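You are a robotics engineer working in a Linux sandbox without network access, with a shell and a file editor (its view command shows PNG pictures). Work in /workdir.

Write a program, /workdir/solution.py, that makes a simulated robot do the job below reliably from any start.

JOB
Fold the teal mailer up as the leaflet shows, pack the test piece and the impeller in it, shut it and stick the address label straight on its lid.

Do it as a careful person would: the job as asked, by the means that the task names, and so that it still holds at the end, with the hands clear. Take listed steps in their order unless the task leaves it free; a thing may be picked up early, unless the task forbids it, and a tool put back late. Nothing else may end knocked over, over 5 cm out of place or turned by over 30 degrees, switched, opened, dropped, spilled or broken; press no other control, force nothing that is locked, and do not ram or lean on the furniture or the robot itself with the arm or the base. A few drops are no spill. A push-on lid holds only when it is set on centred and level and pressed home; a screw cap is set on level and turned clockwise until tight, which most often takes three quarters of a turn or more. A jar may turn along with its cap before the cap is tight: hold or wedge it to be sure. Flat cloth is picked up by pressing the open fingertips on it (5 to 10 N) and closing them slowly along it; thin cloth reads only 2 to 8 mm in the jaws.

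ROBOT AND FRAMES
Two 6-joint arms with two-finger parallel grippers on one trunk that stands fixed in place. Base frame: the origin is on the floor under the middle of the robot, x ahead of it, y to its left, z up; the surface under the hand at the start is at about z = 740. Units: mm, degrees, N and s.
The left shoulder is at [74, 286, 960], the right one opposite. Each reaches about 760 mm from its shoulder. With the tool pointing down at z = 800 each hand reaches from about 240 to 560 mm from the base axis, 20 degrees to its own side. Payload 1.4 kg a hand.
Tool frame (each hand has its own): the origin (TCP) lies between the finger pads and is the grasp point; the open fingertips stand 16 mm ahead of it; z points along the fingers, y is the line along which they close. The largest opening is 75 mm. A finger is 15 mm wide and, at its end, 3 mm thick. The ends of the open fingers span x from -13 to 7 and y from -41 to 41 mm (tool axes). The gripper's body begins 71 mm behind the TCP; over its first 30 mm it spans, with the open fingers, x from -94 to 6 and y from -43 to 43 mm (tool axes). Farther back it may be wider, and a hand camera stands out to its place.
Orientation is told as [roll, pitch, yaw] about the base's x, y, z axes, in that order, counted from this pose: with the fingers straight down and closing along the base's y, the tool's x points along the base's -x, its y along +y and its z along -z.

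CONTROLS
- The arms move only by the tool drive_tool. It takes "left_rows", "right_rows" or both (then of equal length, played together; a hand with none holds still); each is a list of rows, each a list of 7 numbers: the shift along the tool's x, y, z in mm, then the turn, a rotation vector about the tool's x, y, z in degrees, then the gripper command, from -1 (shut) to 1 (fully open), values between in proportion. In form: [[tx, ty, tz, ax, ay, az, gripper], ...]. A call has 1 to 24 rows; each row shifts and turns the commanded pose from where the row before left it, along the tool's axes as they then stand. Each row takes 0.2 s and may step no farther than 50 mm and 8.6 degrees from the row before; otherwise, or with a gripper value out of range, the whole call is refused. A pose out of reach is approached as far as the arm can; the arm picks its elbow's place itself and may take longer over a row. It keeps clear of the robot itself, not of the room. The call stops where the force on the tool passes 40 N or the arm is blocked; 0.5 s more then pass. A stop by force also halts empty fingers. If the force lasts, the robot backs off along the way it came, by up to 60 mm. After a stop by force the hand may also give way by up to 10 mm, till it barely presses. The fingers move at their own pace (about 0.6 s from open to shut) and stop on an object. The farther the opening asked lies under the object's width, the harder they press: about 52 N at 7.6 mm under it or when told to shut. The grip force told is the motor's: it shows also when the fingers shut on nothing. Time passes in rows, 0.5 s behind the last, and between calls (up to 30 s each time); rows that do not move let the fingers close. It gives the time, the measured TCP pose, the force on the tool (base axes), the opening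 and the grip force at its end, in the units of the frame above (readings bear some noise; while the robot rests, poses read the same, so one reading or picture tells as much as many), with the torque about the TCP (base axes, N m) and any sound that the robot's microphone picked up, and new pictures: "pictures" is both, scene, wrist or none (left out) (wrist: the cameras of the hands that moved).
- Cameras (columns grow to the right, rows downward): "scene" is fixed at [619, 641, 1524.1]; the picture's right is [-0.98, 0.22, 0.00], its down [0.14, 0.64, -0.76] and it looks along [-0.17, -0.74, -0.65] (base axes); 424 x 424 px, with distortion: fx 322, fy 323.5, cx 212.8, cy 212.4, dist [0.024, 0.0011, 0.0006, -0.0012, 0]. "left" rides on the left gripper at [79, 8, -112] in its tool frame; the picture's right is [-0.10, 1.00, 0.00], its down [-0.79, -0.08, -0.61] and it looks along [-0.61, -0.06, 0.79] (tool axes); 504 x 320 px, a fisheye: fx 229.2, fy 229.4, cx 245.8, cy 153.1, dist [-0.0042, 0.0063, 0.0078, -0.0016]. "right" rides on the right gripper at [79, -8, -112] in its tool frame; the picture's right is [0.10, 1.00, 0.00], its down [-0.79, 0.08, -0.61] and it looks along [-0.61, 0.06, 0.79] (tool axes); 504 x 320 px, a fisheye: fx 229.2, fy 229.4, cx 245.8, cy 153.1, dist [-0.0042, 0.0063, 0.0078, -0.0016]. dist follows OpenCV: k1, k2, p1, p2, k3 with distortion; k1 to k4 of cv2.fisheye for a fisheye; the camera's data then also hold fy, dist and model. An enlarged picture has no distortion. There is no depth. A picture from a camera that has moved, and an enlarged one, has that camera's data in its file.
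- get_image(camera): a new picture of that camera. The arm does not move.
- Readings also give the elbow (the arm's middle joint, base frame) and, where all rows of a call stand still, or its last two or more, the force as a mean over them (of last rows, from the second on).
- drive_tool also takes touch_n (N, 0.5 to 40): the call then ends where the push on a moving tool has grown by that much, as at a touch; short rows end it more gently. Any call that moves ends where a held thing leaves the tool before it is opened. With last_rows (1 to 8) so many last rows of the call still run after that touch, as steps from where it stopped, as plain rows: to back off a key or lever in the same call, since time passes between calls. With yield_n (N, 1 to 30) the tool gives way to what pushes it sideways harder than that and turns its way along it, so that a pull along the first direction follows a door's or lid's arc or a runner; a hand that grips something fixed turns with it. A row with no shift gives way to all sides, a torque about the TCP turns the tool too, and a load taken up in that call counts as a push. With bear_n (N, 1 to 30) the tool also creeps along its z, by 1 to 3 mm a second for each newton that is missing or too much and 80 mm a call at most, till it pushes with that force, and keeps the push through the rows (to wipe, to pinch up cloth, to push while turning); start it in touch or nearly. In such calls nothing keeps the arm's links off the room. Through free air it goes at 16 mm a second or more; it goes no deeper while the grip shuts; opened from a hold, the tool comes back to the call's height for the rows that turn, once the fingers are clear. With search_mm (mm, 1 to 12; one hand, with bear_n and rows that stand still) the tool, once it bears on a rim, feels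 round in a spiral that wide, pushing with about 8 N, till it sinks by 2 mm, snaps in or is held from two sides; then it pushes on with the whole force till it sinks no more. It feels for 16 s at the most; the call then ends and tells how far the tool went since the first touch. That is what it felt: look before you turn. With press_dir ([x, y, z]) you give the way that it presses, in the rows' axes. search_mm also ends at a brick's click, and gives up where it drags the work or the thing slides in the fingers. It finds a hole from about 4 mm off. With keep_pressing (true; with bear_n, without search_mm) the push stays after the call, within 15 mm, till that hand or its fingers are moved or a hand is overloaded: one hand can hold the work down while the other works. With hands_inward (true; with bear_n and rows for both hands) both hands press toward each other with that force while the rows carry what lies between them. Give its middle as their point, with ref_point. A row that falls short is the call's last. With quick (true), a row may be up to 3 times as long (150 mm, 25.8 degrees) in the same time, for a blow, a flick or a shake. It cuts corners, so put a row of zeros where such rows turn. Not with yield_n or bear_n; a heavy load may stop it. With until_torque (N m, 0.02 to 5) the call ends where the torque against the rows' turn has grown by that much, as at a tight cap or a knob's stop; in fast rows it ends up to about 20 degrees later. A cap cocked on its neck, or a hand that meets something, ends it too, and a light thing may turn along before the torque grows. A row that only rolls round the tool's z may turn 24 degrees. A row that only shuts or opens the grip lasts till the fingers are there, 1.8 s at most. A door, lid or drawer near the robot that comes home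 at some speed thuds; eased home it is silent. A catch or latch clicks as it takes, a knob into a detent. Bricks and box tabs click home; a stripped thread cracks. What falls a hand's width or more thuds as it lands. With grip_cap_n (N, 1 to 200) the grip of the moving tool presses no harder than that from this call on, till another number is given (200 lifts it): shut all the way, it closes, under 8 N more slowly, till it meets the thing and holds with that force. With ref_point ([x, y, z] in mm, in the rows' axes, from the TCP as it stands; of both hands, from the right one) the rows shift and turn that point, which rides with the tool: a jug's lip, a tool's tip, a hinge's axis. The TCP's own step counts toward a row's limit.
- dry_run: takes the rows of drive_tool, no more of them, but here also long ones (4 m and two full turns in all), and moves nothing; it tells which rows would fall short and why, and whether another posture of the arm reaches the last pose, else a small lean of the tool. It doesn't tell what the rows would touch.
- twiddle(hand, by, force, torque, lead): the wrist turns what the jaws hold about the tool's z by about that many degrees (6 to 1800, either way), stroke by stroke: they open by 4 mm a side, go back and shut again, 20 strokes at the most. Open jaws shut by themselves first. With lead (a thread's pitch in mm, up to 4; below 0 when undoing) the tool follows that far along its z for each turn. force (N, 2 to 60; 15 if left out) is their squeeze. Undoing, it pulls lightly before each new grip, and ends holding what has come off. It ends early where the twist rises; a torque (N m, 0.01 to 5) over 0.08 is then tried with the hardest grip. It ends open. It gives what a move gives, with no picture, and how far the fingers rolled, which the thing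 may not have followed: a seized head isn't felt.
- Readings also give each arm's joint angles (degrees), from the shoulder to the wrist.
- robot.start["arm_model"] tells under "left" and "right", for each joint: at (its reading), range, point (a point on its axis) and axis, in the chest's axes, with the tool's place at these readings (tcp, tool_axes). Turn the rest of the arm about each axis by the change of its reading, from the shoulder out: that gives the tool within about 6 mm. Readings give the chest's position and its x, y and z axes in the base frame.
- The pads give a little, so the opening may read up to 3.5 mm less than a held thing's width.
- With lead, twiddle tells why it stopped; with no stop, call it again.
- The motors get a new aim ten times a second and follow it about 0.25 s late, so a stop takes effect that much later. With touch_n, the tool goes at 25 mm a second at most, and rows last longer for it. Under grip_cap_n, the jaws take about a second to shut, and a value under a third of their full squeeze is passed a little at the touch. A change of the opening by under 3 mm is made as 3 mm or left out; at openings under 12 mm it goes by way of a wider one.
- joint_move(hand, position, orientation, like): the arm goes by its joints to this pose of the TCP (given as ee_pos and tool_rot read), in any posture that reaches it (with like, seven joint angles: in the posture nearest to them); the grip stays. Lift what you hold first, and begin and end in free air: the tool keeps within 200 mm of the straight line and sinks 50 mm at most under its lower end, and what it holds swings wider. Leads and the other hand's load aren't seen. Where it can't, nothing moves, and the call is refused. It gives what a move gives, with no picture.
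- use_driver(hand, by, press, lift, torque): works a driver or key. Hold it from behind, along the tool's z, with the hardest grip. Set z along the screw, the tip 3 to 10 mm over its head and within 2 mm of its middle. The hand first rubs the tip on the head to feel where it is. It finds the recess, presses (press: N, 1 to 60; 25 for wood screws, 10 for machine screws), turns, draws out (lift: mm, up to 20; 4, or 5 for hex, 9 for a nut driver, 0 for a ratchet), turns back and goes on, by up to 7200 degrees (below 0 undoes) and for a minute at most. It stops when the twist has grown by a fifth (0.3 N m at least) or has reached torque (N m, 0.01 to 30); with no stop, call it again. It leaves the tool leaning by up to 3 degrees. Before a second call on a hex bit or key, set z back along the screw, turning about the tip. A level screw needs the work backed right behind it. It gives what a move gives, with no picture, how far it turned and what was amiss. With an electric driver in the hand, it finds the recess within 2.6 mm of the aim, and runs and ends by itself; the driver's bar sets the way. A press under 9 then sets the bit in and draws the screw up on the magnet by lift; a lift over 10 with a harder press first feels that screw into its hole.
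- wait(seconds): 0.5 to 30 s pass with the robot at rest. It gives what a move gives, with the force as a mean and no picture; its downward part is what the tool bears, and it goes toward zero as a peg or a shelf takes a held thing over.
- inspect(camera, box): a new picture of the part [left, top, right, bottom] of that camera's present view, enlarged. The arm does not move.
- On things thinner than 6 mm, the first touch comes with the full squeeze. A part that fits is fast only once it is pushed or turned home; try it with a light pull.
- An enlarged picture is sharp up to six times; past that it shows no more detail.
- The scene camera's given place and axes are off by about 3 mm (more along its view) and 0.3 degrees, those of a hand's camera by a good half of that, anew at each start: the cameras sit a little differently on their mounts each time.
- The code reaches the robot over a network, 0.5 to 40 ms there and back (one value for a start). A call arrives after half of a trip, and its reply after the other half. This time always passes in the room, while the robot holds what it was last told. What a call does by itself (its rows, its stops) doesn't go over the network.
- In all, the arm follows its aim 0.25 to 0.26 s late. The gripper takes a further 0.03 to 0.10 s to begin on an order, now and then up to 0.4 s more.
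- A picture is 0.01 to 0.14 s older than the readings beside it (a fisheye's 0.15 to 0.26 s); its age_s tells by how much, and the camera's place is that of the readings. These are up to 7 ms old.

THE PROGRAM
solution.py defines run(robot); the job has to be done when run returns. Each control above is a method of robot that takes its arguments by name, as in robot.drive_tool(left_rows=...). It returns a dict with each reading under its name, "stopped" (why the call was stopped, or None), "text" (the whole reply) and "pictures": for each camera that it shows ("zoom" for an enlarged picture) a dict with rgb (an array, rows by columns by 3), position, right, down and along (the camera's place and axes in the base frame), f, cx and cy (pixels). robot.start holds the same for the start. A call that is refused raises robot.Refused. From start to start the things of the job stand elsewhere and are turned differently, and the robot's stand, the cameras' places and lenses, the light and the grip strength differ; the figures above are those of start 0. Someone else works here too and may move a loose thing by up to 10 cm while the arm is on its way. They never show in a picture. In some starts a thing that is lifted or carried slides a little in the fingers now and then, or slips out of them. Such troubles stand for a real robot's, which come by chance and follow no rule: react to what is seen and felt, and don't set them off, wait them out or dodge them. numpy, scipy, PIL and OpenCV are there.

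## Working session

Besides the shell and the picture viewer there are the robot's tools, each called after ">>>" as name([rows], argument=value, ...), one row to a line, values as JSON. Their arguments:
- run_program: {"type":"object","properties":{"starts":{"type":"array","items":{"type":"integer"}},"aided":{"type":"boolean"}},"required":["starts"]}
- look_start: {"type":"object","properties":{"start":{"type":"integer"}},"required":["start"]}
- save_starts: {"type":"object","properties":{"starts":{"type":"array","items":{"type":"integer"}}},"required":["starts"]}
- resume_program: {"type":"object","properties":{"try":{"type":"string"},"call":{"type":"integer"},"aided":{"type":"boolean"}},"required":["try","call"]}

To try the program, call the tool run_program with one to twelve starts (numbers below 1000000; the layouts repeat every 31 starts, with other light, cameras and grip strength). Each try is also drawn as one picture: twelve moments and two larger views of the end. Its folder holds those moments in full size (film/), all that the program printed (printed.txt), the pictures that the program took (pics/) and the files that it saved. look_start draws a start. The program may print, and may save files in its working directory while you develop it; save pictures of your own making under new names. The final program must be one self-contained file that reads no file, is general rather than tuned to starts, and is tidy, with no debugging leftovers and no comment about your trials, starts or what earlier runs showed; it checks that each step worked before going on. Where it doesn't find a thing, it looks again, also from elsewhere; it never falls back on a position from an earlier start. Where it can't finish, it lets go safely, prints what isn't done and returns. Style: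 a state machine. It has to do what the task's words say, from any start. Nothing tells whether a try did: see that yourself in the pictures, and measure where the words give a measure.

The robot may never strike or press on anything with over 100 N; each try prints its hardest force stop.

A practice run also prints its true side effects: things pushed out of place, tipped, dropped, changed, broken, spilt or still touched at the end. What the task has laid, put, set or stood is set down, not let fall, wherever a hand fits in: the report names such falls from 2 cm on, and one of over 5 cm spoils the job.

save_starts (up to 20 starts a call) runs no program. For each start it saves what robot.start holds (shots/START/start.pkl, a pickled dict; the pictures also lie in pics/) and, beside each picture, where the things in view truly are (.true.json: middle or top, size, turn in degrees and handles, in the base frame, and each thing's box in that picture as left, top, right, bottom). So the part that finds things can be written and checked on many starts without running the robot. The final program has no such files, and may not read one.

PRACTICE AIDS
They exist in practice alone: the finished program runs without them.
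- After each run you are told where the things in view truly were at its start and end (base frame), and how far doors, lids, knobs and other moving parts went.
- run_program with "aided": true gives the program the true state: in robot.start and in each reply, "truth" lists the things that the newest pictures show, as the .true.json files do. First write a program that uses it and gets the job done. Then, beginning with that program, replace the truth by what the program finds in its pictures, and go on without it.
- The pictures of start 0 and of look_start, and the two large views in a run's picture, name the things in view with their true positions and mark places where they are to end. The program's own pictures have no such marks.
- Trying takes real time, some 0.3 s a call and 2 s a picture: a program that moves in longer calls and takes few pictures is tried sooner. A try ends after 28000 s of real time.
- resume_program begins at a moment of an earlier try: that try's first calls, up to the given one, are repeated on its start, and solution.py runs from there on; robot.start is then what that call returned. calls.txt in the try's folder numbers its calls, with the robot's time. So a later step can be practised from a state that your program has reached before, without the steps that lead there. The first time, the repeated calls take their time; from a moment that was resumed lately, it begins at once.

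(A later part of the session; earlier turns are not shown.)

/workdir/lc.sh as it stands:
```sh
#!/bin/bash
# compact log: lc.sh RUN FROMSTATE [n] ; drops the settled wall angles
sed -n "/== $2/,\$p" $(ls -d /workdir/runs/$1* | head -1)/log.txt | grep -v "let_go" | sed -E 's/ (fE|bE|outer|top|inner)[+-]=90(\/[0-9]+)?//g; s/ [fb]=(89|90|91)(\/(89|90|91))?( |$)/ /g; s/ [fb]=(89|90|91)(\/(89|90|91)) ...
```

>>> run_program(starts=[38,52,53,58,66,71,73,65], aided=true)

```text
start 38: the program ran to its end; ended at 996 s after 497 calls; force stops 0; side effects: none; picture: runs/089_start38/film.png
truly, at the start (base frame, mm): teal mailer middle [459.0, -42.0, 741.0], turned -77.0 degrees; test piece middle [604.0, 314.0, 749.0], turned -102.0 degrees; teal mailer inside top [463.0, -42.0, 743.0], turned -77.0 degrees; impeller middle [441.0, 275.0, 749.0], turned -38.0 degrees; address label middle [572.0, -258.0, 815.0], turned -99.0 degrees; teal mailer left inner wall middle [415.0, 147.0, 741.0], turned to 0.0 degrees (shut 90.0, open 0.0); teal mailer front wall middle [374.0, -62.0, 741.0], turned to 0.0 degrees (shut 90.0, open 0.0); teal mailer right front ear middle [401.0, -174.0, 741.0], turned to -0.0 degrees (shut 90.0, open 0.0); teal mailer left wall top middle [423.0, 113.0, 741.0], turned to 0.0 degrees (shut 90.0, open 0.0); teal mailer left outer wall middle [431.0, 79.0, 741.0], turned to -0.0 degrees (shut 90.0, open 0.0); teal mailer left front ear middle [348.0, 50.0, 741.0], turned to -0.0 degrees (shut 90.0, open 0.0); teal mailer right outer wall middle [487.0, -164.0, 741.0], turned to -0.0 degrees (shut 90.0, open 0.0); teal mailer left back ear middle [517.0, 89.0, 741.0], turned to 0.0 degrees (shut 90.0, open 0.0); teal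 mailer right wall top middle [495.0, -198.0, 741.0], turned to 0.0 degrees (shut 90.0, open 0.0); teal mailer right inner wall middle [503.0, -232.0, 741.0], turned to 0.0 degrees (shut 90.0, open 0.0); teal mailer back wall middle [545.0, -22.0, 741.0], turned to -0.0 degrees (shut 90.0, open 0.0)
truly, at the end (base frame, mm): address label middle [479.0, 57.0, 804.0], turned -56.0 degrees; teal mailer left wall top middle [415.0, 148.0, 805.0], turned to 80.8 degrees (shut 90.0, open 0.0); teal mailer left outer wall middle [413.0, 150.0, 773.0], turned to 89.6 degrees (shut 90.0, open 0.0); teal mailer left inner wall middle [417.0, 145.0, 775.0], turned to 98.4 degrees (shut 90.0, open 0.0); teal mailer left lid wing middle [424.0, 138.0, 780.0], turned to 102.7 degrees (shut 90.0, open 0.0); label feeder middle [610.0, -263.0, 777.0], turned -99.0 degrees; teal mailer lid middle [467.0, 74.0, 802.0], turned to 91.5 degrees (shut 90.0, open 0.0); teal mailer back wall middle [513.0, 106.0, 773.0], turned to 91.0 degrees (shut 90.0, open 0.0); teal mailer tuck flap middle [423.0, 43.0, 772.0], turned to 88.1 degrees (shut 90.0, open 0.0); teal mailer front wall middle [420.0, 41.0, 773.0], turned to 89.4 degrees (shut 90.0, open 0.0)
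truly, parts that move: teal mailer left inner wall turns from 90 (shut) to 0 (open) degrees: 0 at the start, 0 to 111.3 on the way, 98.4 at the end; teal mailer front wall turns from 90 (shut) to 0 (open) degrees: 0 at the start, 0 to 94.8 on the way, 89.4 at the end; teal mailer right front ear turns from 90 (shut) to 0 (open) degrees: -0 at the start, -0 to 169.5 on the way, 90 at the end; teal mailer left wall top turns from 90 (shut) to 0 (open) degrees: 0 at the start, 0 to 87.1 on the way, 80.8 at the end; teal mailer left outer wall turns from 90 (shut) to 0 (open) degrees: -0 at the start, -0 to 90.4 on the way, 89.6 at the end; teal mailer left front ear turns from 90 (shut) to 0 (open) degrees: -0 at the start, -0 to 170.7 on the way, 89.9 at the end; teal mailer right outer wall turns from 90 (shut) to 0 (open) degrees: -0 at the start, -0 to 90.6 on the way, 89.6 at the end; teal mailer left back ear turns from 90 (shut) to 0 (open) degrees: 0 at the start, -75.7 to 172 on the way, 89.9 at the end
Trying to move the impeller out of the way: the impeller is not in the jaws
Trying to pack the test piece: the test piece is not in the jaws

start 52: the program ran to its end; ended at 966 s after 491 calls; force stops 4, the hardest at 40 N; side effects: none; picture: runs/089_start52/film.png
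truly, at the start (base frame, mm): teal mailer middle [445.0, -101.0, 741.0], turned -98.0 degrees; test piece middle [354.0, 201.0, 749.0], turned 148.0 degrees; teal mailer inside top [449.0, -101.0, 743.0], turned -98.0 degrees; impeller middle [533.0, 251.0, 749.0], turned 12.0 degrees; address label middle [444.0, -471.0, 815.0], turned -59.0 degrees; teal mailer right front ear middle [344.0, -203.0, 741.0], turned to -0.0 degrees (shut 90.0, open 0.0); teal mailer front wall middle [358.0, -89.0, 741.0], turned to 0.0 degrees (shut 90.0, open 0.0); teal mailer left front ear middle [375.0, 25.0, 741.0], turned to -0.0 degrees (shut 90.0, open 0.0); teal mailer right outer wall middle [428.0, -224.0, 741.0], turned to -0.0 degrees (shut 90.0, open 0.0); teal mailer right wall top middle [423.0, -259.0, 741.0], turned to 0.0 degrees (shut 90.0, open 0.0); teal mailer right inner wall middle [418.0, -293.0, 741.0], turned to 0.0 degrees (shut 90.0, open 0.0); teal mailer left outer wall middle [463.0, 23.0, 741.0], turned to -0.0 degrees (shut 90.0, open 0.0); teal mailer left wall top middle [467.0, 58.0, 741.0], turned to 0.0 degrees (shut 90.0, open 0.0); teal mailer left inner wall middle [472.0, 92.0, 741.0], turned to 0.0 degrees (shut 90.0, open 0.0); teal mailer right back ear middle [515.0, -226.0, 741.0], turned to 0.0 degrees (shut 90.0, open 0.0); teal mailer back wall middle [533.0, -113.0, 741.0], turned to -0.0 degrees (shut 90.0, open 0.0)
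truly, at the end (base frame, mm): address label middle [479.0, 46.0, 804.0], turned -57.0 degrees; label feeder middle [476.0, -451.0, 777.0], turned -59.0 degrees; teal mailer left wall top middle [418.0, 138.0, 805.0], turned to 80.4 degrees (shut 90.0, open 0.0); teal mailer left outer wall middle [416.0, 141.0, 773.0], turned to 89.6 degrees (shut 90.0, open 0.0); teal mailer left inner wall middle [420.0, 135.0, 775.0], turned to 98.8 degrees (shut 90.0, open 0.0); teal mailer left lid wing middle [426.0, 128.0, 780.0], turned to 102.7 degrees (shut 90.0, open 0.0); teal mailer lid middle [469.0, 64.0, 802.0], turned to 91.4 degrees (shut 90.0, open 0.0); teal mailer back wall middle [515.0, 95.0, 773.0], turned to 91.0 degrees (shut 90.0, open 0.0); teal mailer front wall middle [422.0, 32.0, 773.0], turned to 89.4 degrees (shut 90.0, open 0.0)
truly, parts that move: teal mailer right front ear turns from 90 (shut) to 0 (open) degrees: -0 at the start, -0 to 170 on the way, 89.9 at the end; teal mailer front wall turns from 90 (shut) to 0 (open) degrees: 0 at the start, 0 to 95.5 on the way, 89.4 at the end; teal mailer left front ear turns from 90 (shut) to 0 (open) degrees: -0 at the start, -0 to 172 on the way, 89.6 at the end; teal mailer right outer wall turns from 90 (shut) to 0 (open) degrees: -0 at the start, -0 to 90.5 on the way, 89.6 at the end; teal mailer right wall top turns from 90 (shut) to 0 (open) degrees: 0 at the start, -0.1 to 81.3 on the way, 80.5 at the end; teal mailer right inner wall turns from 90 (shut) to 0 (open) degrees: 0 at the start, 0 to 110.1 on the way, 98.8 at the end; teal mailer left outer wall turns from 90 (shut) to 0 (open) degrees: -0 at the start, -0 to 90.4 on the way, 89.6 at the end; teal mailer left wall top turns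 from 90 (shut) to 0 (open) degrees: 0 at the start, 0 to 80.4 on the way, 80.4 at the end
Trying to lay the flat mailer out: stopped in row 13 (right hand): the force on the tool passed its limit at 40 N
Trying to lay the flat mailer out: stopped in row 12 (right hand): the force on the tool passed its limit at 40 N

start 53: the program ran to its end; ended at 853 s after 423 calls; force stops 1, the hardest at 40 N; side effects: none; picture: runs/089_start53/film.png
truly, at the start (base frame, mm): teal mailer middle [433.0, -12.0, 741.0], turned -180.0 degrees; test piece middle [264.0, 212.0, 749.0], turned 80.0 degrees; teal mailer inside top [433.0, -16.0, 743.0], turned -180.0 degrees; impeller middle [492.0, 318.0, 749.0], turned -51.0 degrees; address label middle [363.0, -390.0, 815.0], turned -90.0 degrees; teal mailer right back ear middle [318.0, -99.0, 741.0], turned to 0.0 degrees (shut 90.0, open 0.0); teal mailer right lid wing middle [328.0, -187.0, 741.0], turned to 0.0 degrees (shut 90.0, open 0.0); teal mailer right front ear middle [318.0, 74.0, 741.0], turned to -0.0 degrees (shut 90.0, open 0.0); teal mailer back wall middle [433.0, -100.0, 741.0], turned to -0.0 degrees (shut 90.0, open 0.0); teal mailer right outer wall middle [308.0, -12.0, 741.0], turned to -0.0 degrees (shut 90.0, open 0.0); teal mailer lid middle [433.0, -187.0, 741.0], turned to -0.0 degrees (shut 90.0, open 0.0); teal mailer right wall top middle [273.0, -12.0, 741.0], turned to 0.0 degrees (shut 90.0, open 0.0); teal mailer right inner wall middle [239.0, -12.0, 741.0], turned to 0.0 degrees (shut 90.0, open 0.0); teal mailer front wall middle [433.0, 76.0, 741.0], turned to 0.0 degrees (shut 90.0, open 0.0); teal mailer tuck flap middle [433.0, -269.0, 741.0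], turned to -0.0 degrees (shut 90.0, open 0.0); teal mailer left lid wing middle [538.0, -187.0, 741.0], turned to 0.0 degrees (shut 90.0, open 0.0)
truly, at the end (base frame, mm): teal mailer middle [462.0, 52.0, 741.0], turned -56.0 degrees; address label middle [474.0, 34.0, 804.0], turned -57.0 degrees; label feeder middle [401.0, -390.0, 777.0], turned -90.0 degrees; teal mailer left wall top middle [411.0, 127.0, 805.0], turned to 80.7 degrees (shut 90.0, open 0.0); teal mailer left outer wall middle [410.0, 130.0, 773.0], turned to 89.6 degrees (shut 90.0, open 0.0); teal mailer left inner wall middle [414.0, 124.0, 775.0], turned to 98.6 degrees (shut 90.0, open 0.0); teal mailer left lid wing middle [420.0, 117.0, 780.0], turned to 102.6 degrees (shut 90.0, open 0.0); teal mailer lid middle [462.0, 53.0, 802.0], turned to 91.4 degrees (shut 90.0, open 0.0); teal mailer back wall middle [508.0, 83.0, 773.0], turned to 91.0 degrees (shut 90.0, open 0.0); teal mailer front wall middle [414.0, 21.0, 773.0], turned to 89.4 degrees (shut 90.0, open 0.0)
truly, parts that move: teal mailer right back ear turns from 90 (shut) to 0 (open) degrees: 0 at the start, -30.7 to 172 on the way, 89.8 at the end; teal mailer right lid wing turns from 90 (shut) to 0 (open) degrees: 0 at the start, 0 to 172 on the way, 103.1 at the end; teal mailer right front ear turns from 90 (shut) to 0 (open) degrees: -0 at the start, -0 to 170.8 on the way, 89.8 at the end; teal mailer back wall turns from 90 (shut) to 0 (open) degrees: -0 at the start, -0.1 to 149.2 on the way, 91 at the end; teal mailer right outer wall turns from 90 (shut) to 0 (open) degrees: -0 at the start, -0 to 90.5 on the way, 89.6 at the end; teal mailer lid turns from 90 (shut) to 0 (open) degrees: -0 at the start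, -1.5 to 91.5 on the way, 91.4 at the end; teal mailer right wall top turns from 90 (shut) to 0 (open) degrees: 0 at the start, 0 to 83.8 on the way, 83.2 at the end; teal mailer right inner wall turns from 90 (shut) to 0 (open) degrees: 0 at the start, 0 to 103.9 on the way, 96.1 at the end

start 58: the program ran to its end; ended at 942 s after 463 calls; force stops 1, the hardest at 40 N; side effects: none; picture: runs/089_start58/film.png
truly, at the start (base frame, mm): teal mailer middle [442.0, 0.0, 741.0], turned -81.0 degrees; test piece middle [318.0, 324.0, 749.0], turned 45.0 degrees; teal mailer inside top [446.0, 1.0, 743.0], turned -81.0 degrees; impeller middle [357.0, 427.0, 749.0], turned 162.0 degrees; address label middle [530.0, -287.0, 815.0], turned -92.0 degrees; teal mailer front wall middle [356.0, -14.0, 741.0], turned to 0.0 degrees (shut 90.0, open 0.0); teal mailer left inner wall middle [410.0, 192.0, 741.0], turned to 0.0 degrees (shut 90.0, open 0.0); teal mailer right front ear middle [376.0, -127.0, 741.0], turned to -0.0 degrees (shut 90.0, open 0.0); teal mailer left wall top middle [416.0, 158.0, 741.0], turned to 0.0 degrees (shut 90.0, open 0.0); teal mailer left front ear middle [338.0, 100.0, 741.0], turned to -0.0 degrees (shut 90.0, open 0.0); teal mailer left outer wall middle [422.0, 124.0, 741.0], turned to -0.0 degrees (shut 90.0, open 0.0); teal mailer right outer wall middle [463.0, -123.0, 741.0], turned to -0.0 degrees (shut 90.0, open 0.0); teal mailer right wall top middle [468.0, -157.0, 741.0], turned to 0.0 degrees (shut 90.0, open 0.0); teal mailer left back ear middle [509.0, 128.0, 741.0], turned to 0.0 degrees (shut 90.0, open 0.0); teal mailer right inner wall middle [474.0, -191.0, 741.0], turned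 to 0.0 degrees (shut 90.0, open 0.0); teal mailer back wall middle [529.0, 15.0, 741.0], turned to -0.0 degrees (shut 90.0, open 0.0)
truly, at the end (base frame, mm): teal mailer middle [468.0, 63.0, 741.0], turned -54.0 degrees; address label middle [479.0, 44.0, 804.0], turned -54.0 degrees; teal mailer left wall top middle [415.0, 136.0, 805.0], turned to 80.2 degrees (shut 90.0, open 0.0); label feeder middle [568.0, -288.0, 777.0], turned -92.0 degrees; teal mailer left outer wall middle [413.0, 138.0, 773.0], turned to 89.7 degrees (shut 90.0, open 0.0); teal mailer left inner wall middle [417.0, 132.0, 775.0], turned to 99.0 degrees (shut 90.0, open 0.0); teal mailer left lid wing middle [424.0, 125.0, 780.0], turned to 102.7 degrees (shut 90.0, open 0.0); teal mailer lid middle [469.0, 63.0, 802.0], turned to 91.4 degrees (shut 90.0, open 0.0); teal mailer back wall middle [513.0, 96.0, 773.0], turned to 91.0 degrees (shut 90.0, open 0.0); teal mailer tuck flap middle [425.0, 31.0, 772.0], turned to 88.2 degrees (shut 90.0, open 0.0); teal mailer front wall middle [422.0, 29.0, 773.0], turned to 89.4 degrees (shut 90.0, open 0.0)
truly, parts that move: teal mailer front wall turns from 90 (shut) to 0 (open) degrees: 0 at the start, 0 to 95 on the way, 89.4 at the end; teal mailer left inner wall turns from 90 (shut) to 0 (open) degrees: 0 at the start, 0 to 111.2 on the way, 99 at the end; teal mailer right front ear turns from 90 (shut) to 0 (open) degrees: -0 at the start, -0 to 170.6 on the way, 89.9 at the end; teal mailer left wall top turns from 90 (shut) to 0 (open) degrees: 0 at the start, 0 to 85.6 on the way, 80.2 at the end; teal mailer left front ear turns from 90 (shut) to 0 (open) degrees: -0 at the start, -0 to 172 on the way, 89.8 at the end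; teal mailer left outer wall turns from 90 (shut) to 0 (open) degrees: -0 at the start, -0 to 90.4 on the way, 89.7 at the end; teal mailer right outer wall turns from 90 (shut) to 0 (open) degrees: -0 at the start, -0 to 90.5 on the way, 89.6 at the end; teal mailer right wall top turns from 90 (shut) to 0 (open) degrees: 0 at the start, 0 to 82.6 on the way, 82.1 at the end
Trying to lay the flat mailer out: stopped in row 13 (right hand): the force on the tool passed its limit at 40 N

start 66: the program ran to its end; ended at 370 s after 204 calls; force stops 0; side effects: none; picture: runs/089_start66/film.png
truly, at the start (base frame, mm): teal mailer middle [378.0, -60.0, 741.0], turned -115.0 degrees; test piece middle [211.0, 80.0, 749.0], turned -151.0 degrees; teal mailer inside top [382.0, -62.0, 743.0], turned -115.0 degrees; impeller middle [397.0, 356.0, 749.0], turned 45.0 degrees; address label middle [232.0, -335.0, 815.0], turned -112.0 degrees; teal mailer right outer wall middle [325.0, -173.0, 741.0], turned to -0.0 degrees (shut 90.0, open 0.0); teal mailer right front ear middle [251.0, -127.0, 741.0], turned to -0.0 degrees (shut 90.0, open 0.0); teal mailer right wall top middle [310.0, -205.0, 741.0], turned to 0.0 degrees (shut 90.0, open 0.0); teal mailer front wall middle [299.0, -23.0, 741.0], turned to 0.0 degrees (shut 90.0, open 0.0); teal mailer right inner wall middle [295.0, -236.0, 741.0], turned to 0.0 degrees (shut 90.0, open 0.0); teal mailer right back ear middle [407.0, -201.0, 741.0], turned to 0.0 degrees (shut 90.0, open 0.0); teal mailer back wall middle [458.0, -98.0, 741.0], turned to -0.0 degrees (shut 90.0, open 0.0); teal mailer left front ear middle [349.0, 81.0, 741.0], turned to -0.0 degrees (shut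 90.0, open 0.0); label feeder middle [267.0, -349.0, 777.0], turned -112.0 degrees; teal mailer right lid wing middle [491.0, -230.0, 741.0], turned to 0.0 degrees (shut 90.0, open 0.0); teal mailer left outer wall middle [432.0, 53.0, 741.0], turned to -0.0 degrees (shut 90.0, open 0.0)
truly, at the end (base frame, mm): teal mailer middle [378.0, -60.0, 741.0], turned -115.0 degrees; test piece middle [494.0, 436.0, 749.0], turned 108.0 degrees; teal mailer inside top [382.0, -62.0, 743.0], turned -115.0 degrees; impeller middle [611.0, 378.0, 749.0], turned 53.0 degrees; address label middle [232.0, -335.0, 815.0], turned -112.0 degrees; label feeder middle [267.0, -349.0, 777.0], turned -112.0 degrees; teal mailer right inner wall middle [295.0, -236.0, 741.0], turned to 0.0 degrees (shut 90.0, open 0.0); teal mailer right wall top middle [310.0, -205.0, 741.0], turned to 0.0 degrees (shut 90.0, open 0.0); teal mailer right back ear middle [407.0, -201.0, 741.0], turned to 0.0 degrees (shut 90.0, open 0.0); teal mailer right outer wall middle [325.0, -173.0, 741.0], turned to -0.0 degrees (shut 90.0, open 0.0); teal mailer right lid wing middle [491.0, -230.0, 741.0], turned to 0.0 degrees (shut 90.0, open 0.0); teal mailer right front ear middle [251.0, -127.0, 741.0], turned to -0.0 degrees (shut 90.0, open 0.0); teal mailer left inner wall middle [462.0, 115.0, 741.0], turned to 0.0 degrees (shut 90.0, open 0.0); teal mailer left front ear middle [349.0, 81.0, 741.0], turned to -0.0 degrees (shut 90.0, open 0.0); teal mailer back wall middle [458.0, -98.0, 741.0], turned to -0.0 degrees (shut 90.0, open 0.0); teal mailer left wall top middle [447.0, 84.0, 741.0], turned to 0.0 degrees (shut 90.0, open 0.0)
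truly, parts that move: teal mailer right outer wall turns from 90 (shut) to 0 (open) degrees: -0 at the start, -0 to -0 on the way, -0 at the end; teal mailer right front ear turns from 90 (shut) to 0 (open) degrees: -0 at the start, -0 to -0 on the way, -0 at the end; teal mailer right wall top turns from 90 (shut) to 0 (open) degrees: 0 at the start, 0 to 0 on the way, 0 at the end; teal mailer front wall turns from 90 (shut) to 0 (open) degrees: 0 at the start, 0 to 0 on the way, 0 at the end; teal mailer right inner wall turns from 90 (shut) to 0 (open) degrees: 0 at the start, 0 to 0 on the way, 0 at the end; teal mailer right back ear turns from 90 (shut) to 0 (open) degrees: 0 at the start, 0 to 0 on the way, 0 at the end; teal mailer back wall turns from 90 (shut) to 0 (open) degrees: -0 at the start, -0 to -0 on the way, -0 at the end; teal mailer left front ear turns from 90 (shut) to 0 (open) degrees: -0 at the start, -0 to -0 on the way, -0 at the end
Trying to lay the flat mailer out: the mailer is not as it should be
Trying to lay the flat mailer out: the mailer is not as it should be
Trying to lay the flat mailer out: the mailer is not as it should be
Trying to lay the flat mailer out: the mailer is not as it should be
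Trying to lay the flat mailer out: the mailer is not as it should be
Trying to lay the flat mailer out: the mailer is not as it should be
Not done: lay the flat mailer out, take the front wall, fold the back wall up, fold the front wall up, hold the front wall upright, turn the left ears in, hold the left ears, turn the right ears in, roll the right wall, hold the right wall, roll the left wall, bring the mailer near, pack the test piece, pack the impeller, turn the wings in, turn the flap in, shut the lid, turn the mailer, peel the label off, bring the label over the lid, lay the label on the lid, press the label on straight

start 71: the program ran to its end; ended at 1014 s after 516 calls; force stops 2, the hardest at 40 N; side effects: none; picture: runs/089_start71/film.png
truly, at the start (base frame, mm): teal mailer middle [485.0, -149.0, 741.0], turned 20.0 degrees; test piece middle [357.0, 188.0, 749.0], turned -155.0 degrees; teal mailer inside top [484.0, -146.0, 743.0], turned 20.0 degrees; impeller middle [377.0, 332.0, 749.0], turned -85.0 degrees; address label middle [248.0, -429.0, 815.0], turned -93.0 degrees; teal mailer left outer wall middle [368.0, -192.0, 741.0], turned to -0.0 degrees (shut 90.0, open 0.0); teal mailer left wall top middle [335.0, -204.0, 741.0], turned to 0.0 degrees (shut 90.0, open 0.0); teal mailer left inner wall middle [303.0, -216.0, 741.0], turned to 0.0 degrees (shut 90.0, open 0.0); teal mailer left back ear middle [348.0, -107.0, 741.0], turned to 0.0 degrees (shut 90.0, open 0.0); teal mailer left front ear middle [407.0, -270.0, 741.0], turned to -0.0 degrees (shut 90.0, open 0.0); teal mailer back wall middle [455.0, -66.0, 741.0], turned to -0.0 degrees (shut 90.0, open 0.0); teal mailer left lid wing middle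 [327.0, -21.0, 741.0], turned to 0.0 degrees (shut 90.0, open 0.0); teal mailer front wall middle [515.0, -232.0, 741.0], turned to 0.0 degrees (shut 90.0, open 0.0); teal mailer tuck flap middle [398.0, 92.0, 741.0], turned to -0.0 degrees (shut 90.0, open 0.0); teal mailer lid middle [426.0, 15.0, 741.0], turned to -0.0 degrees (shut 90.0, open 0.0); label feeder middle [286.0, -431.0, 777.0], turned -93.0 degrees
truly, at the end (base frame, mm): address label middle [476.0, 44.0, 804.0], turned -56.0 degrees; label feeder middle [286.0, -431.0, 777.0], turned -93.0 degrees; teal mailer left wall top middle [413.0, 136.0, 805.0], turned to 80.8 degrees (shut 90.0, open 0.0); teal mailer left outer wall middle [411.0, 139.0, 773.0], turned to 89.7 degrees (shut 90.0, open 0.0); teal mailer left inner wall middle [415.0, 133.0, 775.0], turned to 98.5 degrees (shut 90.0, open 0.0); teal mailer left lid wing middle [422.0, 126.0, 780.0], turned to 102.7 degrees (shut 90.0, open 0.0); teal mailer lid middle [465.0, 63.0, 802.0], turned to 91.4 degrees (shut 90.0, open 0.0); teal mailer back wall middle [511.0, 95.0, 773.0], turned to 91.0 degrees (shut 90.0, open 0.0); teal mailer front wall middle [418.0, 30.0, 773.0], turned to 89.4 degrees (shut 90.0, open 0.0)
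truly, parts that move: teal mailer left outer wall turns from 90 (shut) to 0 (open) degrees: -0 at the start, -0 to 90.4 on the way, 89.7 at the end; teal mailer left wall top turns from 90 (shut) to 0 (open) degrees: 0 at the start, -0.2 to 85 on the way, 80.8 at the end; teal mailer left inner wall turns from 90 (shut) to 0 (open) degrees: 0 at the start, 0 to 105.4 on the way, 98.5 at the end; teal mailer left back ear turns from 90 (shut) to 0 (open) degrees: 0 at the start, -61.6 to 172 on the way, 89.9 at the end; teal mailer left front ear turns from 90 (shut) to 0 (open) degrees: -0 at the start, -0 to 172 on the way, 90 at the end; teal mailer back wall turns from 90 (shut) to 0 (open) degrees: -0 at the start, -0 to 157.9 on the way, 91 at the end; teal mailer left lid wing turns from 90 (shut) to 0 (open) degrees: 0 at the start, 0 to 172 on the way, 102.7 at the end; teal mailer front wall turns from 90 (shut) to 0 (open) degrees: 0 at the start, 0 to 94.7 on the way, 89.4 at the end
Trying to move the test piece out of the way: the test piece is not in the jaws
Trying to lay the flat mailer out: stopped in row 15 (left hand): the force on the tool passed its limit at 40 N

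start 73: the program ran to its end; ended at 1156 s after 548 calls; force stops 0; side effects: none; picture: runs/089_start73/film.png
truly, at the start (base frame, mm): teal mailer middle [487.0, 111.0, 741.0], turned -74.0 degrees; test piece middle [302.0, 181.0, 749.0], turned 76.0 degrees; teal mailer inside top [491.0, 112.0, 743.0], turned -74.0 degrees; impeller middle [450.0, 425.0, 749.0], turned 102.0 degrees; address label middle [437.0, -255.0, 815.0], turned -125.0 degrees; teal mailer left front ear middle [373.0, 199.0, 741.0], turned to -0.0 degrees (shut 90.0, open 0.0); teal mailer right front ear middle [435.0, -23.0, 741.0], turned to -0.0 degrees (shut 90.0, open 0.0); teal mailer left inner wall middle [435.0, 298.0, 741.0], turned to 0.0 degrees (shut 90.0, open 0.0); teal mailer left wall top middle [444.0, 265.0, 741.0], turned to 0.0 degrees (shut 90.0, open 0.0); teal mailer left outer wall middle [454.0, 232.0, 741.0], turned to -0.0 degrees (shut 90.0, open 0.0); teal mailer front wall middle [403.0, 88.0, 741.0], turned to 0.0 degrees (shut 90.0, open 0.0); teal mailer right outer wall middle [521.0, -9.0, 741.0], turned to -0.0 degrees (shut 90.0, open 0.0); teal mailer right wall top middle [530.0, -43.0, 741.0], turned to 0.0 degrees (shut 90.0, open 0.0); teal mailer right inner wall middle [539.0, -76.0, 741.0], turned to 0.0 degrees (shut 90.0, open 0.0); label feeder middle [468.0, -277.0, 777.0], turned -125.0 degrees; teal mailer left back ear middle [540.0, 245.0, 741.0], turned to 0.0 degrees (shut 90.0, open 0.0)
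truly, at the end (base frame, mm): teal mailer middle [494.0, 109.0, 741.0], turned -94.0 degrees; test piece middle [473.0, 80.0, 752.0], turned 173.0 degrees; teal mailer inside top [498.0, 109.0, 743.0], turned -94.0 degrees; impeller middle [470.0, 148.0, 752.0], turned 83.0 degrees; address label middle [437.0, -255.0, 815.0], turned -125.0 degrees; label feeder middle [468.0, -277.0, 777.0], turned -125.0 degrees; teal mailer left wall top middle [500.0, 199.0, 805.0], turned to 80.1 degrees (shut 90.0, open 0.0); teal mailer left lid wing middle [531.0, 183.0, 859.0], turned to 103.2 degrees (shut 90.0, open 0.0); teal mailer left outer wall middle [500.0, 202.0, 773.0], turned to 89.6 degrees (shut 90.0, open 0.0); teal mailer left inner wall middle [499.0, 195.0, 775.0], turned to 99.1 degrees (shut 90.0, open 0.0); teal mailer front wall middle [438.0, 113.0, 773.0], turned to 90.0 degrees (shut 90.0, open 0.0); teal mailer tuck flap middle [546.0, 106.0, 942.0], turned to 0.8 degrees (shut 90.0, open 0.0); teal mailer lid middle [549.0, 105.0, 859.0], turned to 1.5 degrees (shut 90.0, open 0.0); teal mailer back wall middle [550.0, 105.0, 773.0], turned to 90.0 degrees (shut 90.0, open 0.0)
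truly, parts that move: teal mailer left front ear turns from 90 (shut) to 0 (open) degrees: -0 at the start, -0 to 172 on the way, 89.5 at the end; teal mailer right front ear turns from 90 (shut) to 0 (open) degrees: -0 at the start, -0 to 170.2 on the way, 89.5 at the end; teal mailer left inner wall turns from 90 (shut) to 0 (open) degrees: 0 at the start, 0 to 110.4 on the way, 99.1 at the end; teal mailer left wall top turns from 90 (shut) to 0 (open) degrees: 0 at the start, 0 to 80.3 on the way, 80.1 at the end; teal mailer left outer wall turns from 90 (shut) to 0 (open) degrees: -0 at the start, -0 to 90.4 on the way, 89.6 at the end; teal mailer front wall turns from 90 (shut) to 0 (open) degrees: 0 at the start, -0.2 to 95.2 on the way, 90 at the end; teal mailer right outer wall turns from 90 (shut) to 0 (open) degrees: -0 at the start, -0 to 90.2 on the way, 89.6 at the end; teal mailer right wall top turns from 90 (shut) to 0 (open) degrees: 0 at the start, -0.1 to 83.1 on the way, 80.8 at the end
Trying to move the impeller out of the way: the impeller is not in the jaws
Trying to roll the left wall: row 9 (row 9: the arm would meet the other arm; short by 4.0 mm and 3.0 degrees)
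Trying to turn the wings in: the right wing is not in the jaws
Trying to turn the wings in: the right wing is not in the jaws
Trying to turn the wings in: the right wing is not in the jaws
Trying to turn the wings in: the left hand cannot reach [529. 257. 862.]
Trying to turn the wings in: the left hand cannot reach [552. 257. 862.]
Trying to turn the wings in: the left hand cannot reach [573. 258. 862.]
Not done: turn the wings in, turn the flap in, shut the lid, turn the mailer, peel the label off, bring the label over the lid, lay the label on the lid, press the label on straight

start 65: the program ran to its end; ended at 256 s after 150 calls; force stops 0; side effects: none; picture: runs/089_start65/film.png
truly, at the start (base frame, mm): teal mailer middle [544.0, -1.0, 741.0], turned 51.0 degrees; test piece middle [538.0, 310.0, 749.0], turned 69.0 degrees; teal mailer inside top [541.0, 1.0, 743.0], turned 51.0 degrees; impeller middle [651.0, 234.0, 749.0], turned 14.0 degrees; address label middle [353.0, -389.0, 815.0], turned -91.0 degrees; teal mailer left inner wall middle [422.0, -152.0, 741.0], turned to 0.0 degrees (shut 90.0, open 0.0); teal mailer left wall top middle [444.0, -126.0, 741.0], turned to 0.0 degrees (shut 90.0, open 0.0); teal mailer left back ear middle [404.0, -36.0, 741.0], turned to 0.0 degrees (shut 90.0, open 0.0); teal mailer left outer wall middle [465.0, -98.0, 741.0], turned to -0.0 degrees (shut 90.0, open 0.0); teal mailer left lid wing middle [342.0, 27.0, 741.0], turned to 0.0 degrees (shut 90.0, open 0.0); label feeder middle [391.0, -389.0, 777.0], turned -91.0 degrees; teal mailer left front ear middle [539.0, -145.0, 741.0], turned to -0.0 degrees (shut 90.0, open 0.0); teal mailer back wall middle [476.0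, 54.0, 741.0], turned to -0.0 degrees (shut 90.0, open 0.0); teal mailer lid middle [409.0, 108.0, 741.0], turned to -0.0 degrees (shut 90.0, open 0.0); teal mailer tuck flap middle [344.0, 161.0, 741.0], turned to -0.0 degrees (shut 90.0, open 0.0); teal mailer front wall middle [612.0, -57.0, 741.0], turned to 0.0 degrees (shut 90.0, open 0.0)
truly, at the end (base frame, mm): teal mailer middle [544.0, -1.0, 741.0], turned 51.0 degrees; test piece middle [635.0, 304.0, 749.0], turned 70.0 degrees; teal mailer inside top [541.0, 1.0, 743.0], turned 51.0 degrees; impeller middle [651.0, 234.0, 749.0], turned 14.0 degrees; address label middle [353.0, -389.0, 815.0], turned -91.0 degrees; label feeder middle [391.0, -389.0, 777.0], turned -91.0 degrees; teal mailer tuck flap middle [344.0, 161.0, 741.0], turned to -0.0 degrees (shut 90.0, open 0.0); teal mailer right lid wing middle [475.0, 191.0, 741.0], turned to 0.0 degrees (shut 90.0, open 0.0); teal mailer left inner wall middle [422.0, -152.0, 741.0], turned to 0.0 degrees (shut 90.0, open 0.0); teal mailer left wall top middle [444.0, -126.0, 741.0], turned to 0.0 degrees (shut 90.0, open 0.0); teal mailer lid middle [409.0, 108.0, 741.0], turned to -0.0 degrees (shut 90.0, open 0.0); teal mailer left outer wall middle [465.0, -98.0, 741.0], turned to -0.0 degrees (shut 90.0, open 0.0); teal mailer left front ear middle [539.0, -145.0, 741.0], turned to -0.0 degrees (shut 90.0, open 0.0); teal mailer right back ear middle [549.0, 143.0, 741.0], turned to 0.0 degrees (shut 90.0, open 0.0); teal mailer left lid wing middle [342.0, 27.0, 741.0], turned to 0.0 degrees (shut 90.0, open 0.0); teal mailer left back ear middle [404.0, -36.0, 741.0], turned to 0.0 degrees (shut 90.0, open 0.0)
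truly, parts that move: teal mailer left inner wall turns from 90 (shut) to 0 (open) degrees: 0 at the start, 0 to 0 on the way, 0 at the end; teal mailer left wall top turns from 90 (shut) to 0 (open) degrees: 0 at the start, 0 to 0 on the way, 0 at the end; teal mailer left back ear turns from 90 (shut) to 0 (open) degrees: 0 at the start, 0 to 0 on the way, 0 at the end; teal mailer left outer wall turns from 90 (shut) to 0 (open) degrees: -0 at the start, -0 to -0 on the way, -0 at the end; teal mailer left lid wing turns from 90 (shut) to 0 (open) degrees: 0 at the start, 0 to 0 on the way, 0 at the end; teal mailer left front ear turns from 90 (shut) to 0 (open) degrees: -0 at the start, -0 to -0 on the way, -0 at the end; teal mailer back wall turns from 90 (shut) to 0 (open) degrees: -0 at the start, -0 to -0 on the way, -0 at the end; teal mailer lid turns from 90 (shut) to 0 (open) degrees: -0 at the start, -0 to -0 on the way, -0 at the end
Trying to move the test piece out of the way: the test piece is not in the jaws
Trying to move the test piece out of the way: the test piece cannot be moved out of the way
Trying to move the test piece out of the way: the test piece cannot be moved out of the way
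Trying to move the test piece out of the way: the test piece cannot be moved out of the way
Trying to move the test piece out of the way: the test piece cannot be moved out of the way
Trying to move the test piece out of the way: the test piece cannot be moved out of the way
Not done: move the test piece out of the way, move the impeller out of the way, lay the flat mailer out, take the front wall, fold the back wall up, fold the front wall up, hold the front wall upright, turn the left ears in, hold the left ears, turn the right ears in, roll the right wall, hold the right wall, roll the left wall, bring the mailer near, pack the test piece, pack the impeller, turn the wings in, turn the flap in, shut the lid, turn the mailer, peel the label off, bring the label over the lid, lay the label on the lid, press the label on straight
```

```bash
cd /workdir; W=170 ./lc.sh 089_start66 lay_out 14; echo; W=170 ./lc.sh 089_start65 find_things 30; cat sh.py
```

```text
== lay_out
fit [43] seen 0.54 box 378,-60,-115 err 115.1,-160.1,173.4 
fit [44] seen 0.28 box 378,-60,-115 err 114.7,-157.1,173.8 
fit [45, 46] seen 0.10 box 378,-60,-115 err 71.7,-102.0,133.4 
fit [45, 46] seen 0.08 box 378,-60,-115 err 54.6,-87.2,118.9 
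fit [45, 46] seen 0.07 box 378,-60,-115 err 47.1,-85.1,116.5 
end cpu 5 box 378,-60,-115 err 114.7,-157.1,173.8 
PRINT Trying to lay the flat mailer out: the mailer is not as it should be
== lay_out
fit [47] seen 0.52 box 378,-60,-115 err 114.9,-160.4,173.3 
fit [48] seen 0.27 box 378,-60,-115 err 115.0,-158.5,173.6 
fit [49, 50] seen 0.10 box 378,-60,-115 err 72.0,-102.0,133.7 
fit [49, 50] seen 0.08 box 378,-60,-115 err 53.4,-86.5,118.3 
fit [49, 50] seen 0.15 box 378,-60,-115 err 33.5,-63.7,107.2 

== find_things
seek label [351. -388.3 815. ] err [-2. 0.7] yaw -90 -91.0
seek test piece [536. 315. 740.] err [-2. 5.] yaw -21 69.0
seek impeller [650. 240. 740.] err [-1. 6.] yaw 0 14.0
end cpu 9 box 544,-1,51 err -1.4,1.9,0.0 
== parktestpiece
pick:1169 l tip [241.5 205.3 54.2] err [1.5 2.5 -0.8] push [-0.7 0.3 1. ] gap 40.0
end cpu 1 box 544,-1,51 err -1.4,1.9,0.0 
PRINT Trying to move the test piece out of the way: the test piece is not in the jaws
== parktestpiece
seek test piece [631.5 309.2 740. ] err [-3.5 5.2] yaw -21 70.0
end cpu 2 box 544,-1,51 err -1.4,1.9,0.0 
PRINT Trying to move the test piece out of the way: the test piece cannot be moved out of the way
== parktestpiece
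end cpu 0 box 544,-1,51 err -1.4,1.9,0.0 
PRINT Trying to move the test piece out of the way: the test piece cannot be moved out of the way
== parktestpiece
end cpu 0 box 544,-1,51 err -1.4,1.9,0.0 
PRINT Trying to move the test piece out of the way: the test piece cannot be moved out of the way
== parktestpiece
end cpu 0 box 544,-1,51 err -1.4,1.9,0.0 
PRINT Trying to move the test piece out of the way: the test piece cannot be moved out of the way
== parktestpiece
end cpu 0 box 544,-1,51 err -1.4,1.9,0.0 
PRINT Trying to move the test piece out of the way: the test piece cannot be moved out of the way
PRINT Not done: move the test piece out of the way, move the impeller out of the way, lay the flat mailer out, take the front wall, fold the back wall up, fold the front 
"""sh.py RUN slice|list ncols scale [o]"""
import sys; A=sys.argv[1:]
exec(open('/workdir/ld.py').read())
S=shots(A[0]); idx=eval('list(range(len(S)))[%s]'%A[1]) if ':' in A[1] else [int(i) for i in A[1].split(',')]; ims=[]
for i in idx:
    s=S[i]; v=sview(s)
    if len(A)>4: im=overlay(v,[Label(**s['label']) if 'label' in s else Mailer(**(s.get('fit') or s['mailer']))]+([truth_mailer(list(s['truth'].values()),Mailer(**s['mailer']))] if A[4]=='t' else []))
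    else: im=(255*np.clip(v.rgb/np.percentile(v.rgb,99),0,1)**.7).astype('u1')
    if im.shape[0]>330: im=cv2.resize(im,(int(im.shape[1]*400/im.shape[0]),400),interpolation=cv2.INTER_AREA)
    cv2.putText(im,str(i),(3,16),0,.55,(255,0,0),2); ims.append(im)
sheet(ims,int(A[2]),float(A[3]))
```

```bash
cd /workdir; W=190 ./lc.sh 089_start73 fold_wings 60
```

```text
== fold_wings
fit [104, 105] seen 0.85 box 406,81,-93 err 7.0,-2.3,0.1 b=88/90
fold_wings:1825 r tip [52.7 62.7 159.5] err [-7.3 4.5 38.6] push [-0.5 1.4 -5.6] gap 2.3
fold_wing:1811 l tip [-65.5 9.9 122.6] err [9.6 -6.7 1.7] push [1. 0.4 0.3] gap 57.7
fold_wing:1811 r tip [50.7 57.7 159.5] err [-9.3 -0.5 38.5] push [-3.8 2. -5.8] gap 2.3
fold_wing:1812 l tip [-52.7 54.3 123.5] err [7.3 -2.4 2.6] push [-2. -0.3 0.4] gap 6.2
fold_wing:1812 r tip [52.1 59.1 159.4] err [-7.9 0.9 38.4] push [-0.9 2.2 -6.4] gap 2.3
fold_wing:1811 r tip [59.3 22. 161.3] err [-15.9 5.4 40.4] push [1.4 -0.8 -4.2] gap 57.7
fold_wing:1811 l tip [-52.9 56.2 124.1] err [7.1 -0.5 3.1] push [2.1 0.1 -0.2] gap 6.0
fold_wing:1812 r tip [51.6 60.1 159.3] err [-8.4 3.4 38.3] push [0.2 1.3 -4.6] gap 2.1
fold_wing:1812 l tip [-53.9 57.3 123.9] err [6.1 0.6 3. ] push [-1.3 -0.3 -0.5] gap 6.2
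end cpu 8 box 413,82,-93 err -0.0,-3.3,0.1 b=88/90 wing-=175/172
PRINT Trying to turn the wings in: the right wing is not in the jaws
== rethink
fit [106, 107, 108] seen 0.73 box 420,84,-93 err 6.1,-1.6,-0.3 b=88 wing-=175/104
fit [106, 107, 108] seen 0.73 box 420,84,-93 err 6.1,-1.6,-0.3 b=88 wing-=175/104
fit [106, 107, 108] seen 0.73 box 420,84,-93 err 6.2,-1.6,-0.3 b=88 wing-=175/104
fit [106, 107, 108] seen 0.21 box 420,84,-93 err 42.1,-37.6,94.7 b=88 wing-=175/104
fit [106, 107, 108] seen 0.74 box 420,84,-93 err 6.1,-1.7,-0.3 b=88 wing-=175/104
reconsider lid 676 8478 15624 16213 16944 | flap 70 -23 3664 3691 | wing+ -34 1632 1670 | wing- 1817 748 -324
fit [106, 107, 108] seen 0.79 box 420,84,-93 err 5.9,-2.1,-0.1 b=88 wing-=100/104
reconsider lid 654 9133 16052 16656 17374 | flap 52 22 3714 3972 | wing+ -32 1617 1657 | wing- 2167 1086 0
fit [106, 107, 108] seen 0.80 box 420,84,-93 err 5.9,-2.0,-0.2 b=88 wing-=100/104
reconsider lid 653 9129 16047 16666 17384 | flap 54 21 3714 3971 | wing+ -38 1616 1659 | wing- 2170 1088 0
fit [106, 107, 108] seen 0.85 box 420,84,-93 err 6.5,-2.0,-0.4 b=88 lid=3/0 wing-=101/104
end cpu 8 box 420,84,-93 err 6.5,-2.0,-0.4 b=88 lid=3/0 wing-=101/104
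== fold_wings
fit [109, 110] seen 0.87 box 420,84,-93 err 6.7,-2.6,0.1 b=88/90 lid=3/0 wing+=3/1 wing-=102/104
fold_wings:1825 r tip [53.3 62.2 161. ] err [-6.7 4.8 40. ] push [-1.2 1.8 -5.9] gap 2.3
fold_wing:1811 l tip [-62.5 10.6 125.5] err [12.7 -5.1 5.3] push [0.7 0.4 -0.1] gap 57.7
fold_wing:1811 r tip [51.9 61.1 160.8] err [-8.1 3.8 39.9] push [-4.1 1.7 -5.6] gap 2.3
fold_wing:1812 l tip [-51.9 53.5 125.8] err [8.1 -2.3 4.8] push [-1.9 -0.2 0. ] gap 7.6
fold_wing:1812 r tip [52.1 58.5 160.8] err [-7.9 1.2 39.9] push [-1.2 2.4 -6.2] gap 2.3
fold_wing:1811 r tip [75. 45.1 169.9] err [-0.2 29.4 49.7] push [-5.4 -2.1 -7.3] gap 57.5
fold_wing:1811 l tip [-55. 52.5 125.6] err [5. -3.3 4.6] push [3.4 0.6 -1.8] gap 8.5
fold_wing:1812 r tip [53.7 66.5 162.7] err [-6.3 10.6 41.7] push [-0.2 0.4 -5.5] gap 0.0
fold_wing:1812 l tip [-62.1 54. 125.7] err [-2.1 -1.8 4.8] push [2.2 0.8 -3.8] gap 7.8
end cpu 4 box 422,99,-95 err 4.7,-17.6,2.1 b=88/91 lid=3/1 wing+=3/4 wing-=175/172
PRINT Trying to turn the wings in: the right wing is not in the jaws
== rethink
fit [111, 112, 113] seen 0.78 box 422,99,-95 err 6.3,-1.7,-0.3 b=88 lid=3/1 wing+=3/4 wing-=175/104
fit [111, 112, 113] seen 0.78 box 422,99,-95 err 6.3,-1.7,-0.3 b=88 lid=3/1 wing+=3/4 wing-=175/104
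fit [111, 112, 113] seen 0.78 box 422,99,-95 err 6.3,-1.7,-0.3 b=88 lid=3/1 wing+=3/4 wing-=175/104
fit [111, 112, 113] seen 0.17 box 422,99,-95 err 43.1,-38.6,97.9 b=88 lid=3/1 wing+=3/4 wing-=175/104
fit [111, 112, 113] seen 0.78 box 422,99,-95 err 6.3,-1.7,-0.3 b=88 lid=3/1 wing+=3/4 wing-=175/104
reconsider lid 1092 9658 16429 17524 17493 | flap 218 303 4109 4097 | wing+ -50 1681 1640 | wing- 1826 770 -377
fit [111, 112, 113] seen 0.81 box 422,99,-95 err 6.1,-2.1,-0.2 b=88 lid=3/1 wing+=3/4 wing-=100/104
reconsider lid 999 10283 16843 17917 17921 | flap 223 346 4130 4428 | wing+ -50 1664 1619 | wing- 2205 1128 0
fit [111, 112, 113] seen 0.81 box 422,99,-95 err 6.1,-2.1,-0.2 b=88 lid=3/1 wing+=3/4 wing-=100/104
reconsider lid 1004 10285 16854 17928 17926 | flap 223 342 4130 4428 | wing+ -45 1669 1624 | wing- 2205 1127 0
fit [111, 112, 113] seen 0.83 box 422,99,-95 err 6.8,-2.3,-0.1 b=88 lid=3/1 wing+=4/4 wing-=101/104
end cpu 9 box 422,99,-95 err 6.8,-2.3,-0.1 b=88 lid=3/1 wing+=4/4 wing-=101/104
== fold_wings
fit [114, 115] seen 0.79 box 422,99,-95 err 6.4,-2.7,-0.1 b=88/90 lid=3/1 wing+=5/4 wing-=102/104
fold_wings:1825 r tip [51.8 63.3 162.7] err [-8.2 6.4 41.8] push [-0.7 1.4 -4.5] gap 2.3
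fold_wing:1811 l tip [-59.7 10. 125.3] err [15.5 -5.4 5.3] push [-0.3 -0. 0.6] gap 58.2
fold_wing:1811 r tip [50.9 61.2 162.9] err [-9.1 4.2 42. ] push [-3.8 1.4 -4.6] gap 2.1
fold_wing:1812 l tip [-50. 55.9 126.4] err [10. 0.4 5.5] push [-2.3 -0.7 -0. ] gap 6.7
fold_wing:1812 r tip [52. 60.5 162.8] err [-8. 3.6 41.8] push [-1.1 1.9 -5.3] gap 2.3
fold_wing:1811 r tip [58.5 21.4 164.6] err [-16.7 6. 44.7] push [1.2 -0.6 -3.7] gap 58.2
```

```bash
cd /workdir; W=190 ./lc.sh 089_start73 close_side-1 48; grep -n "" runs/089_start73/calls.txt | sed -n '1,3p' | cut -c1-200
```

```text
== close_side-1
fit [86, 87] seen 0.78 box 408,131,-89 err 6.2,-2.9,0.5 
reconsider outer- 0 924 6653 6523 7045
raise_side:1624 r tip [92. -3.1 14.9] err [4.1 -0.1 -2.2] push [-0.4 -0.2 -0.4] gap 8.5
raise_side:1625 l tip [-182.2 -0.5 100.2] err [-0.7 -0.5 -0.5] push [0.5 1.4 0. ] gap 0.0
raise_side:1626 l tip [-97. -2.9 89.6] err [2.4 -2.9 0.3] push [1.4 -0.2 -0.3] gap 0.0
raise_side:1626 r tip [92.4 -2.7 15.7] err [2.4 0.3 1.7] push [-2.3 -0. -7.9] gap 8.5
fit [88, 89] seen 0.86 box 408,127,-89 err 6.9,-1.5,0.1 outer-=87/87 top-=5/4 inner-=4/3
rather [17160, 7542]
roll:1645 l tip [-94.2 -1.9 91.3] err [2.8 -1.9 1.3] push [0.8 -0.7 -0.7] gap 47.6
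STOP stopped in row 18 (left hand): the held thing left the tool; the commanded pose is now the measured one
STOP stopped in row 3 (left hand): the force on the tool changed by as much as was asked; the commanded pose now lies on the row's line, as far along as the tool got
STOP stopped in row 3 (right hand): the force on the tool changed by as much as was asked; the commanded pose now lies on the row's line, as far along as the tool got
roll:1646 l tip [-99.8 -16.8 7.9] err [-3.8 -12.1 -6.1] push [0.2 0.1 -2.1] gap 20.2
roll:1646 r tip [91.3 -2.5 16.2] err [1.3 0.5 2.2] push [-0.1 -0.2 -7.7] gap 8.5
roll:1653 l tip [-88.6 -16.7 7.7] err [1.4 -12.7 -6.3] push [-0.6 0.6 2.1] gap 8.5
roll:1654 l tip [-88.6 -16.7 7.7] err [1.4 -12.7 -6.3] push [-0.7 0.6 2.2] gap 9.0
roll:1658 l tip [-88.7 -16.4 7.6] err [1.3 -13.1 -4.5] push [-0.5 5.1 -10.5] gap 9.0
roll:1658 l tip [-88.6 -14.2 4.3] err [1.4 -12.1 -5.1] push [-0.5 7.4 -16.8] gap 9.2
roll:1659 l tip [-92. -35.1 89.3] err [-2. -1.1 1.2] push [0.4 0.2 -0.7] gap 30.4
fit [90, 91] seen 0.89 box 410,125,-90 err 6.0,-2.1,-0.0 top-=80 inner-=100
rather [1948]
STOP stopped in row 4 (left hand): the force on the tool changed by as much as was asked; the commanded pose now lies on the row's line, as far along as the tool got
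STOP stopped in row 2 (right hand): the force on the tool changed by as much as was asked; the commanded pose now lies on the row's line, as far along as the tool got
stopped at {'left': array([19.7, 9.6, 121.5, 33.3, 87.4, -80.7]), 'right': array([48.5, 48.3, 83.9, 29.2, 110. , 39.8])}
end cpu 5 box 410,126,-90 err 6.0,-3.1,-0.0 top-=80/78 inner-=100/101
PRINT Trying to roll the left wall: row 9 (row 9: the arm would meet the other arm; short by 4.0 mm and 3.0 degrees)
machine:2085 r tip [85.2 -4.2 19.8] err [1.9 -2.2 5.8] push [-0.5 1. -8.2] gap 8.5
== close_side-1
fit [92, 93] seen 0.85 box 405,129,-89 tilt 1 err 5.9,-1.7,-0.1 b=88/90 top-=80 inner-=100
reconsider outer- 8738 6540 2225 1668 0
roll:1643 l tip [-99. -8.1 46.1] err [9. -8.1 2.1] push [0.4 -0.2 -0.5] gap 47.6
roll:1646 l tip [-94.6 -23.5 4.4] err [1.4 -18.8 -9.6] push [-0.8 0.8 -1.7] gap 20.0
roll:1646 r tip [91.9 -4.5 17. ] err [1.9 -1.5 3. ] push [-0.1 0.3 -9.1] gap 8.5
roll:1653 l tip [-89.1 -15.1 7.9] err [0.9 -11.1 -6.1] push [-0.6 0.2 2.9] gap 8.5
roll:1654 l tip [-89.2 -14.9 8. ] err [0.8 -10.9 -6. ] push [-0.6 0. 3.2] gap 9.0
roll:1658 l tip [-89.3 -13.8 7.8] err [0.7 -10.5 -4.4] push [-0.3 4.6 -9.7] gap 9.0
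heard click, click
roll:1658 l tip [-88.1 -7.7 5. ] err [1.9 -5.5 -4.4] push [-0.2 6.9 -16.3] gap 9.2
roll:1659 l tip [-92. -35.6 87. ] err [-2. -1.6 -1.2] push [0.3 0.1 0.2] gap 30.4
end cpu 2 box 405,127,-91 err 5.9,0.3,1.9 b=88
== bring_near
bring_near:1764 r tip [141.9 -2.7 37.2] err [-8.2 13.6 23.2] push [-0.5 0.8 -7.1] gap 8.5
release:1717 r tip [81. -28.5 117.3] err [-9. 10.4 26.2] push [-0.3 1.3 -8. ] gap 30.6
end cpu 0 box 408,76,-92 err -8.0,-9.0,2.0 b=88/90
== packtestpiece
fit [94, 95] seen 0.69 box 408,76,-92 err 5.7,-2.0,0.4 b=88/90
pick:1169 l tip [-366.7 123.1 48.3] err [3. -2.8 -6.7] push [-0.1 -0.2 1.3] gap 51.1
1:1 0.1 s get_image
2:2 1.4 s inspect
3:3 4.2 s drive_tool
```

```bash
cd /workdir; python3 sh.py 089_start66 43,44,45 3 0.9 o; grep -h -A2 "== lay_out" runs/08[39]*/log.txt | grep fit | sed -E 's/.*seen ([0-9.]+).*/\1/' | tr '\n' ' '
```

```text
0.98 0.99 0.99 0.99 0.88 0.96 0.89 0.93 0.82 0.93 0.83 0.82 1.00 1.00 0.95 0.99 1.00 1.00 0.98 0.99 0.97 0.97 0.97 0.98 0.92 0.93 0.96 0.99 0.87 0.96 0.92 0.95 0.76 0.79 0.96 0.96 0.98 0.98 0.54 0.28 0.52 0.27 0.53 0.26 0.52 0.23 0.51 0.24 0.65 0.53 0.89 0.93 0.96 0.94 0.99 1.00 
```

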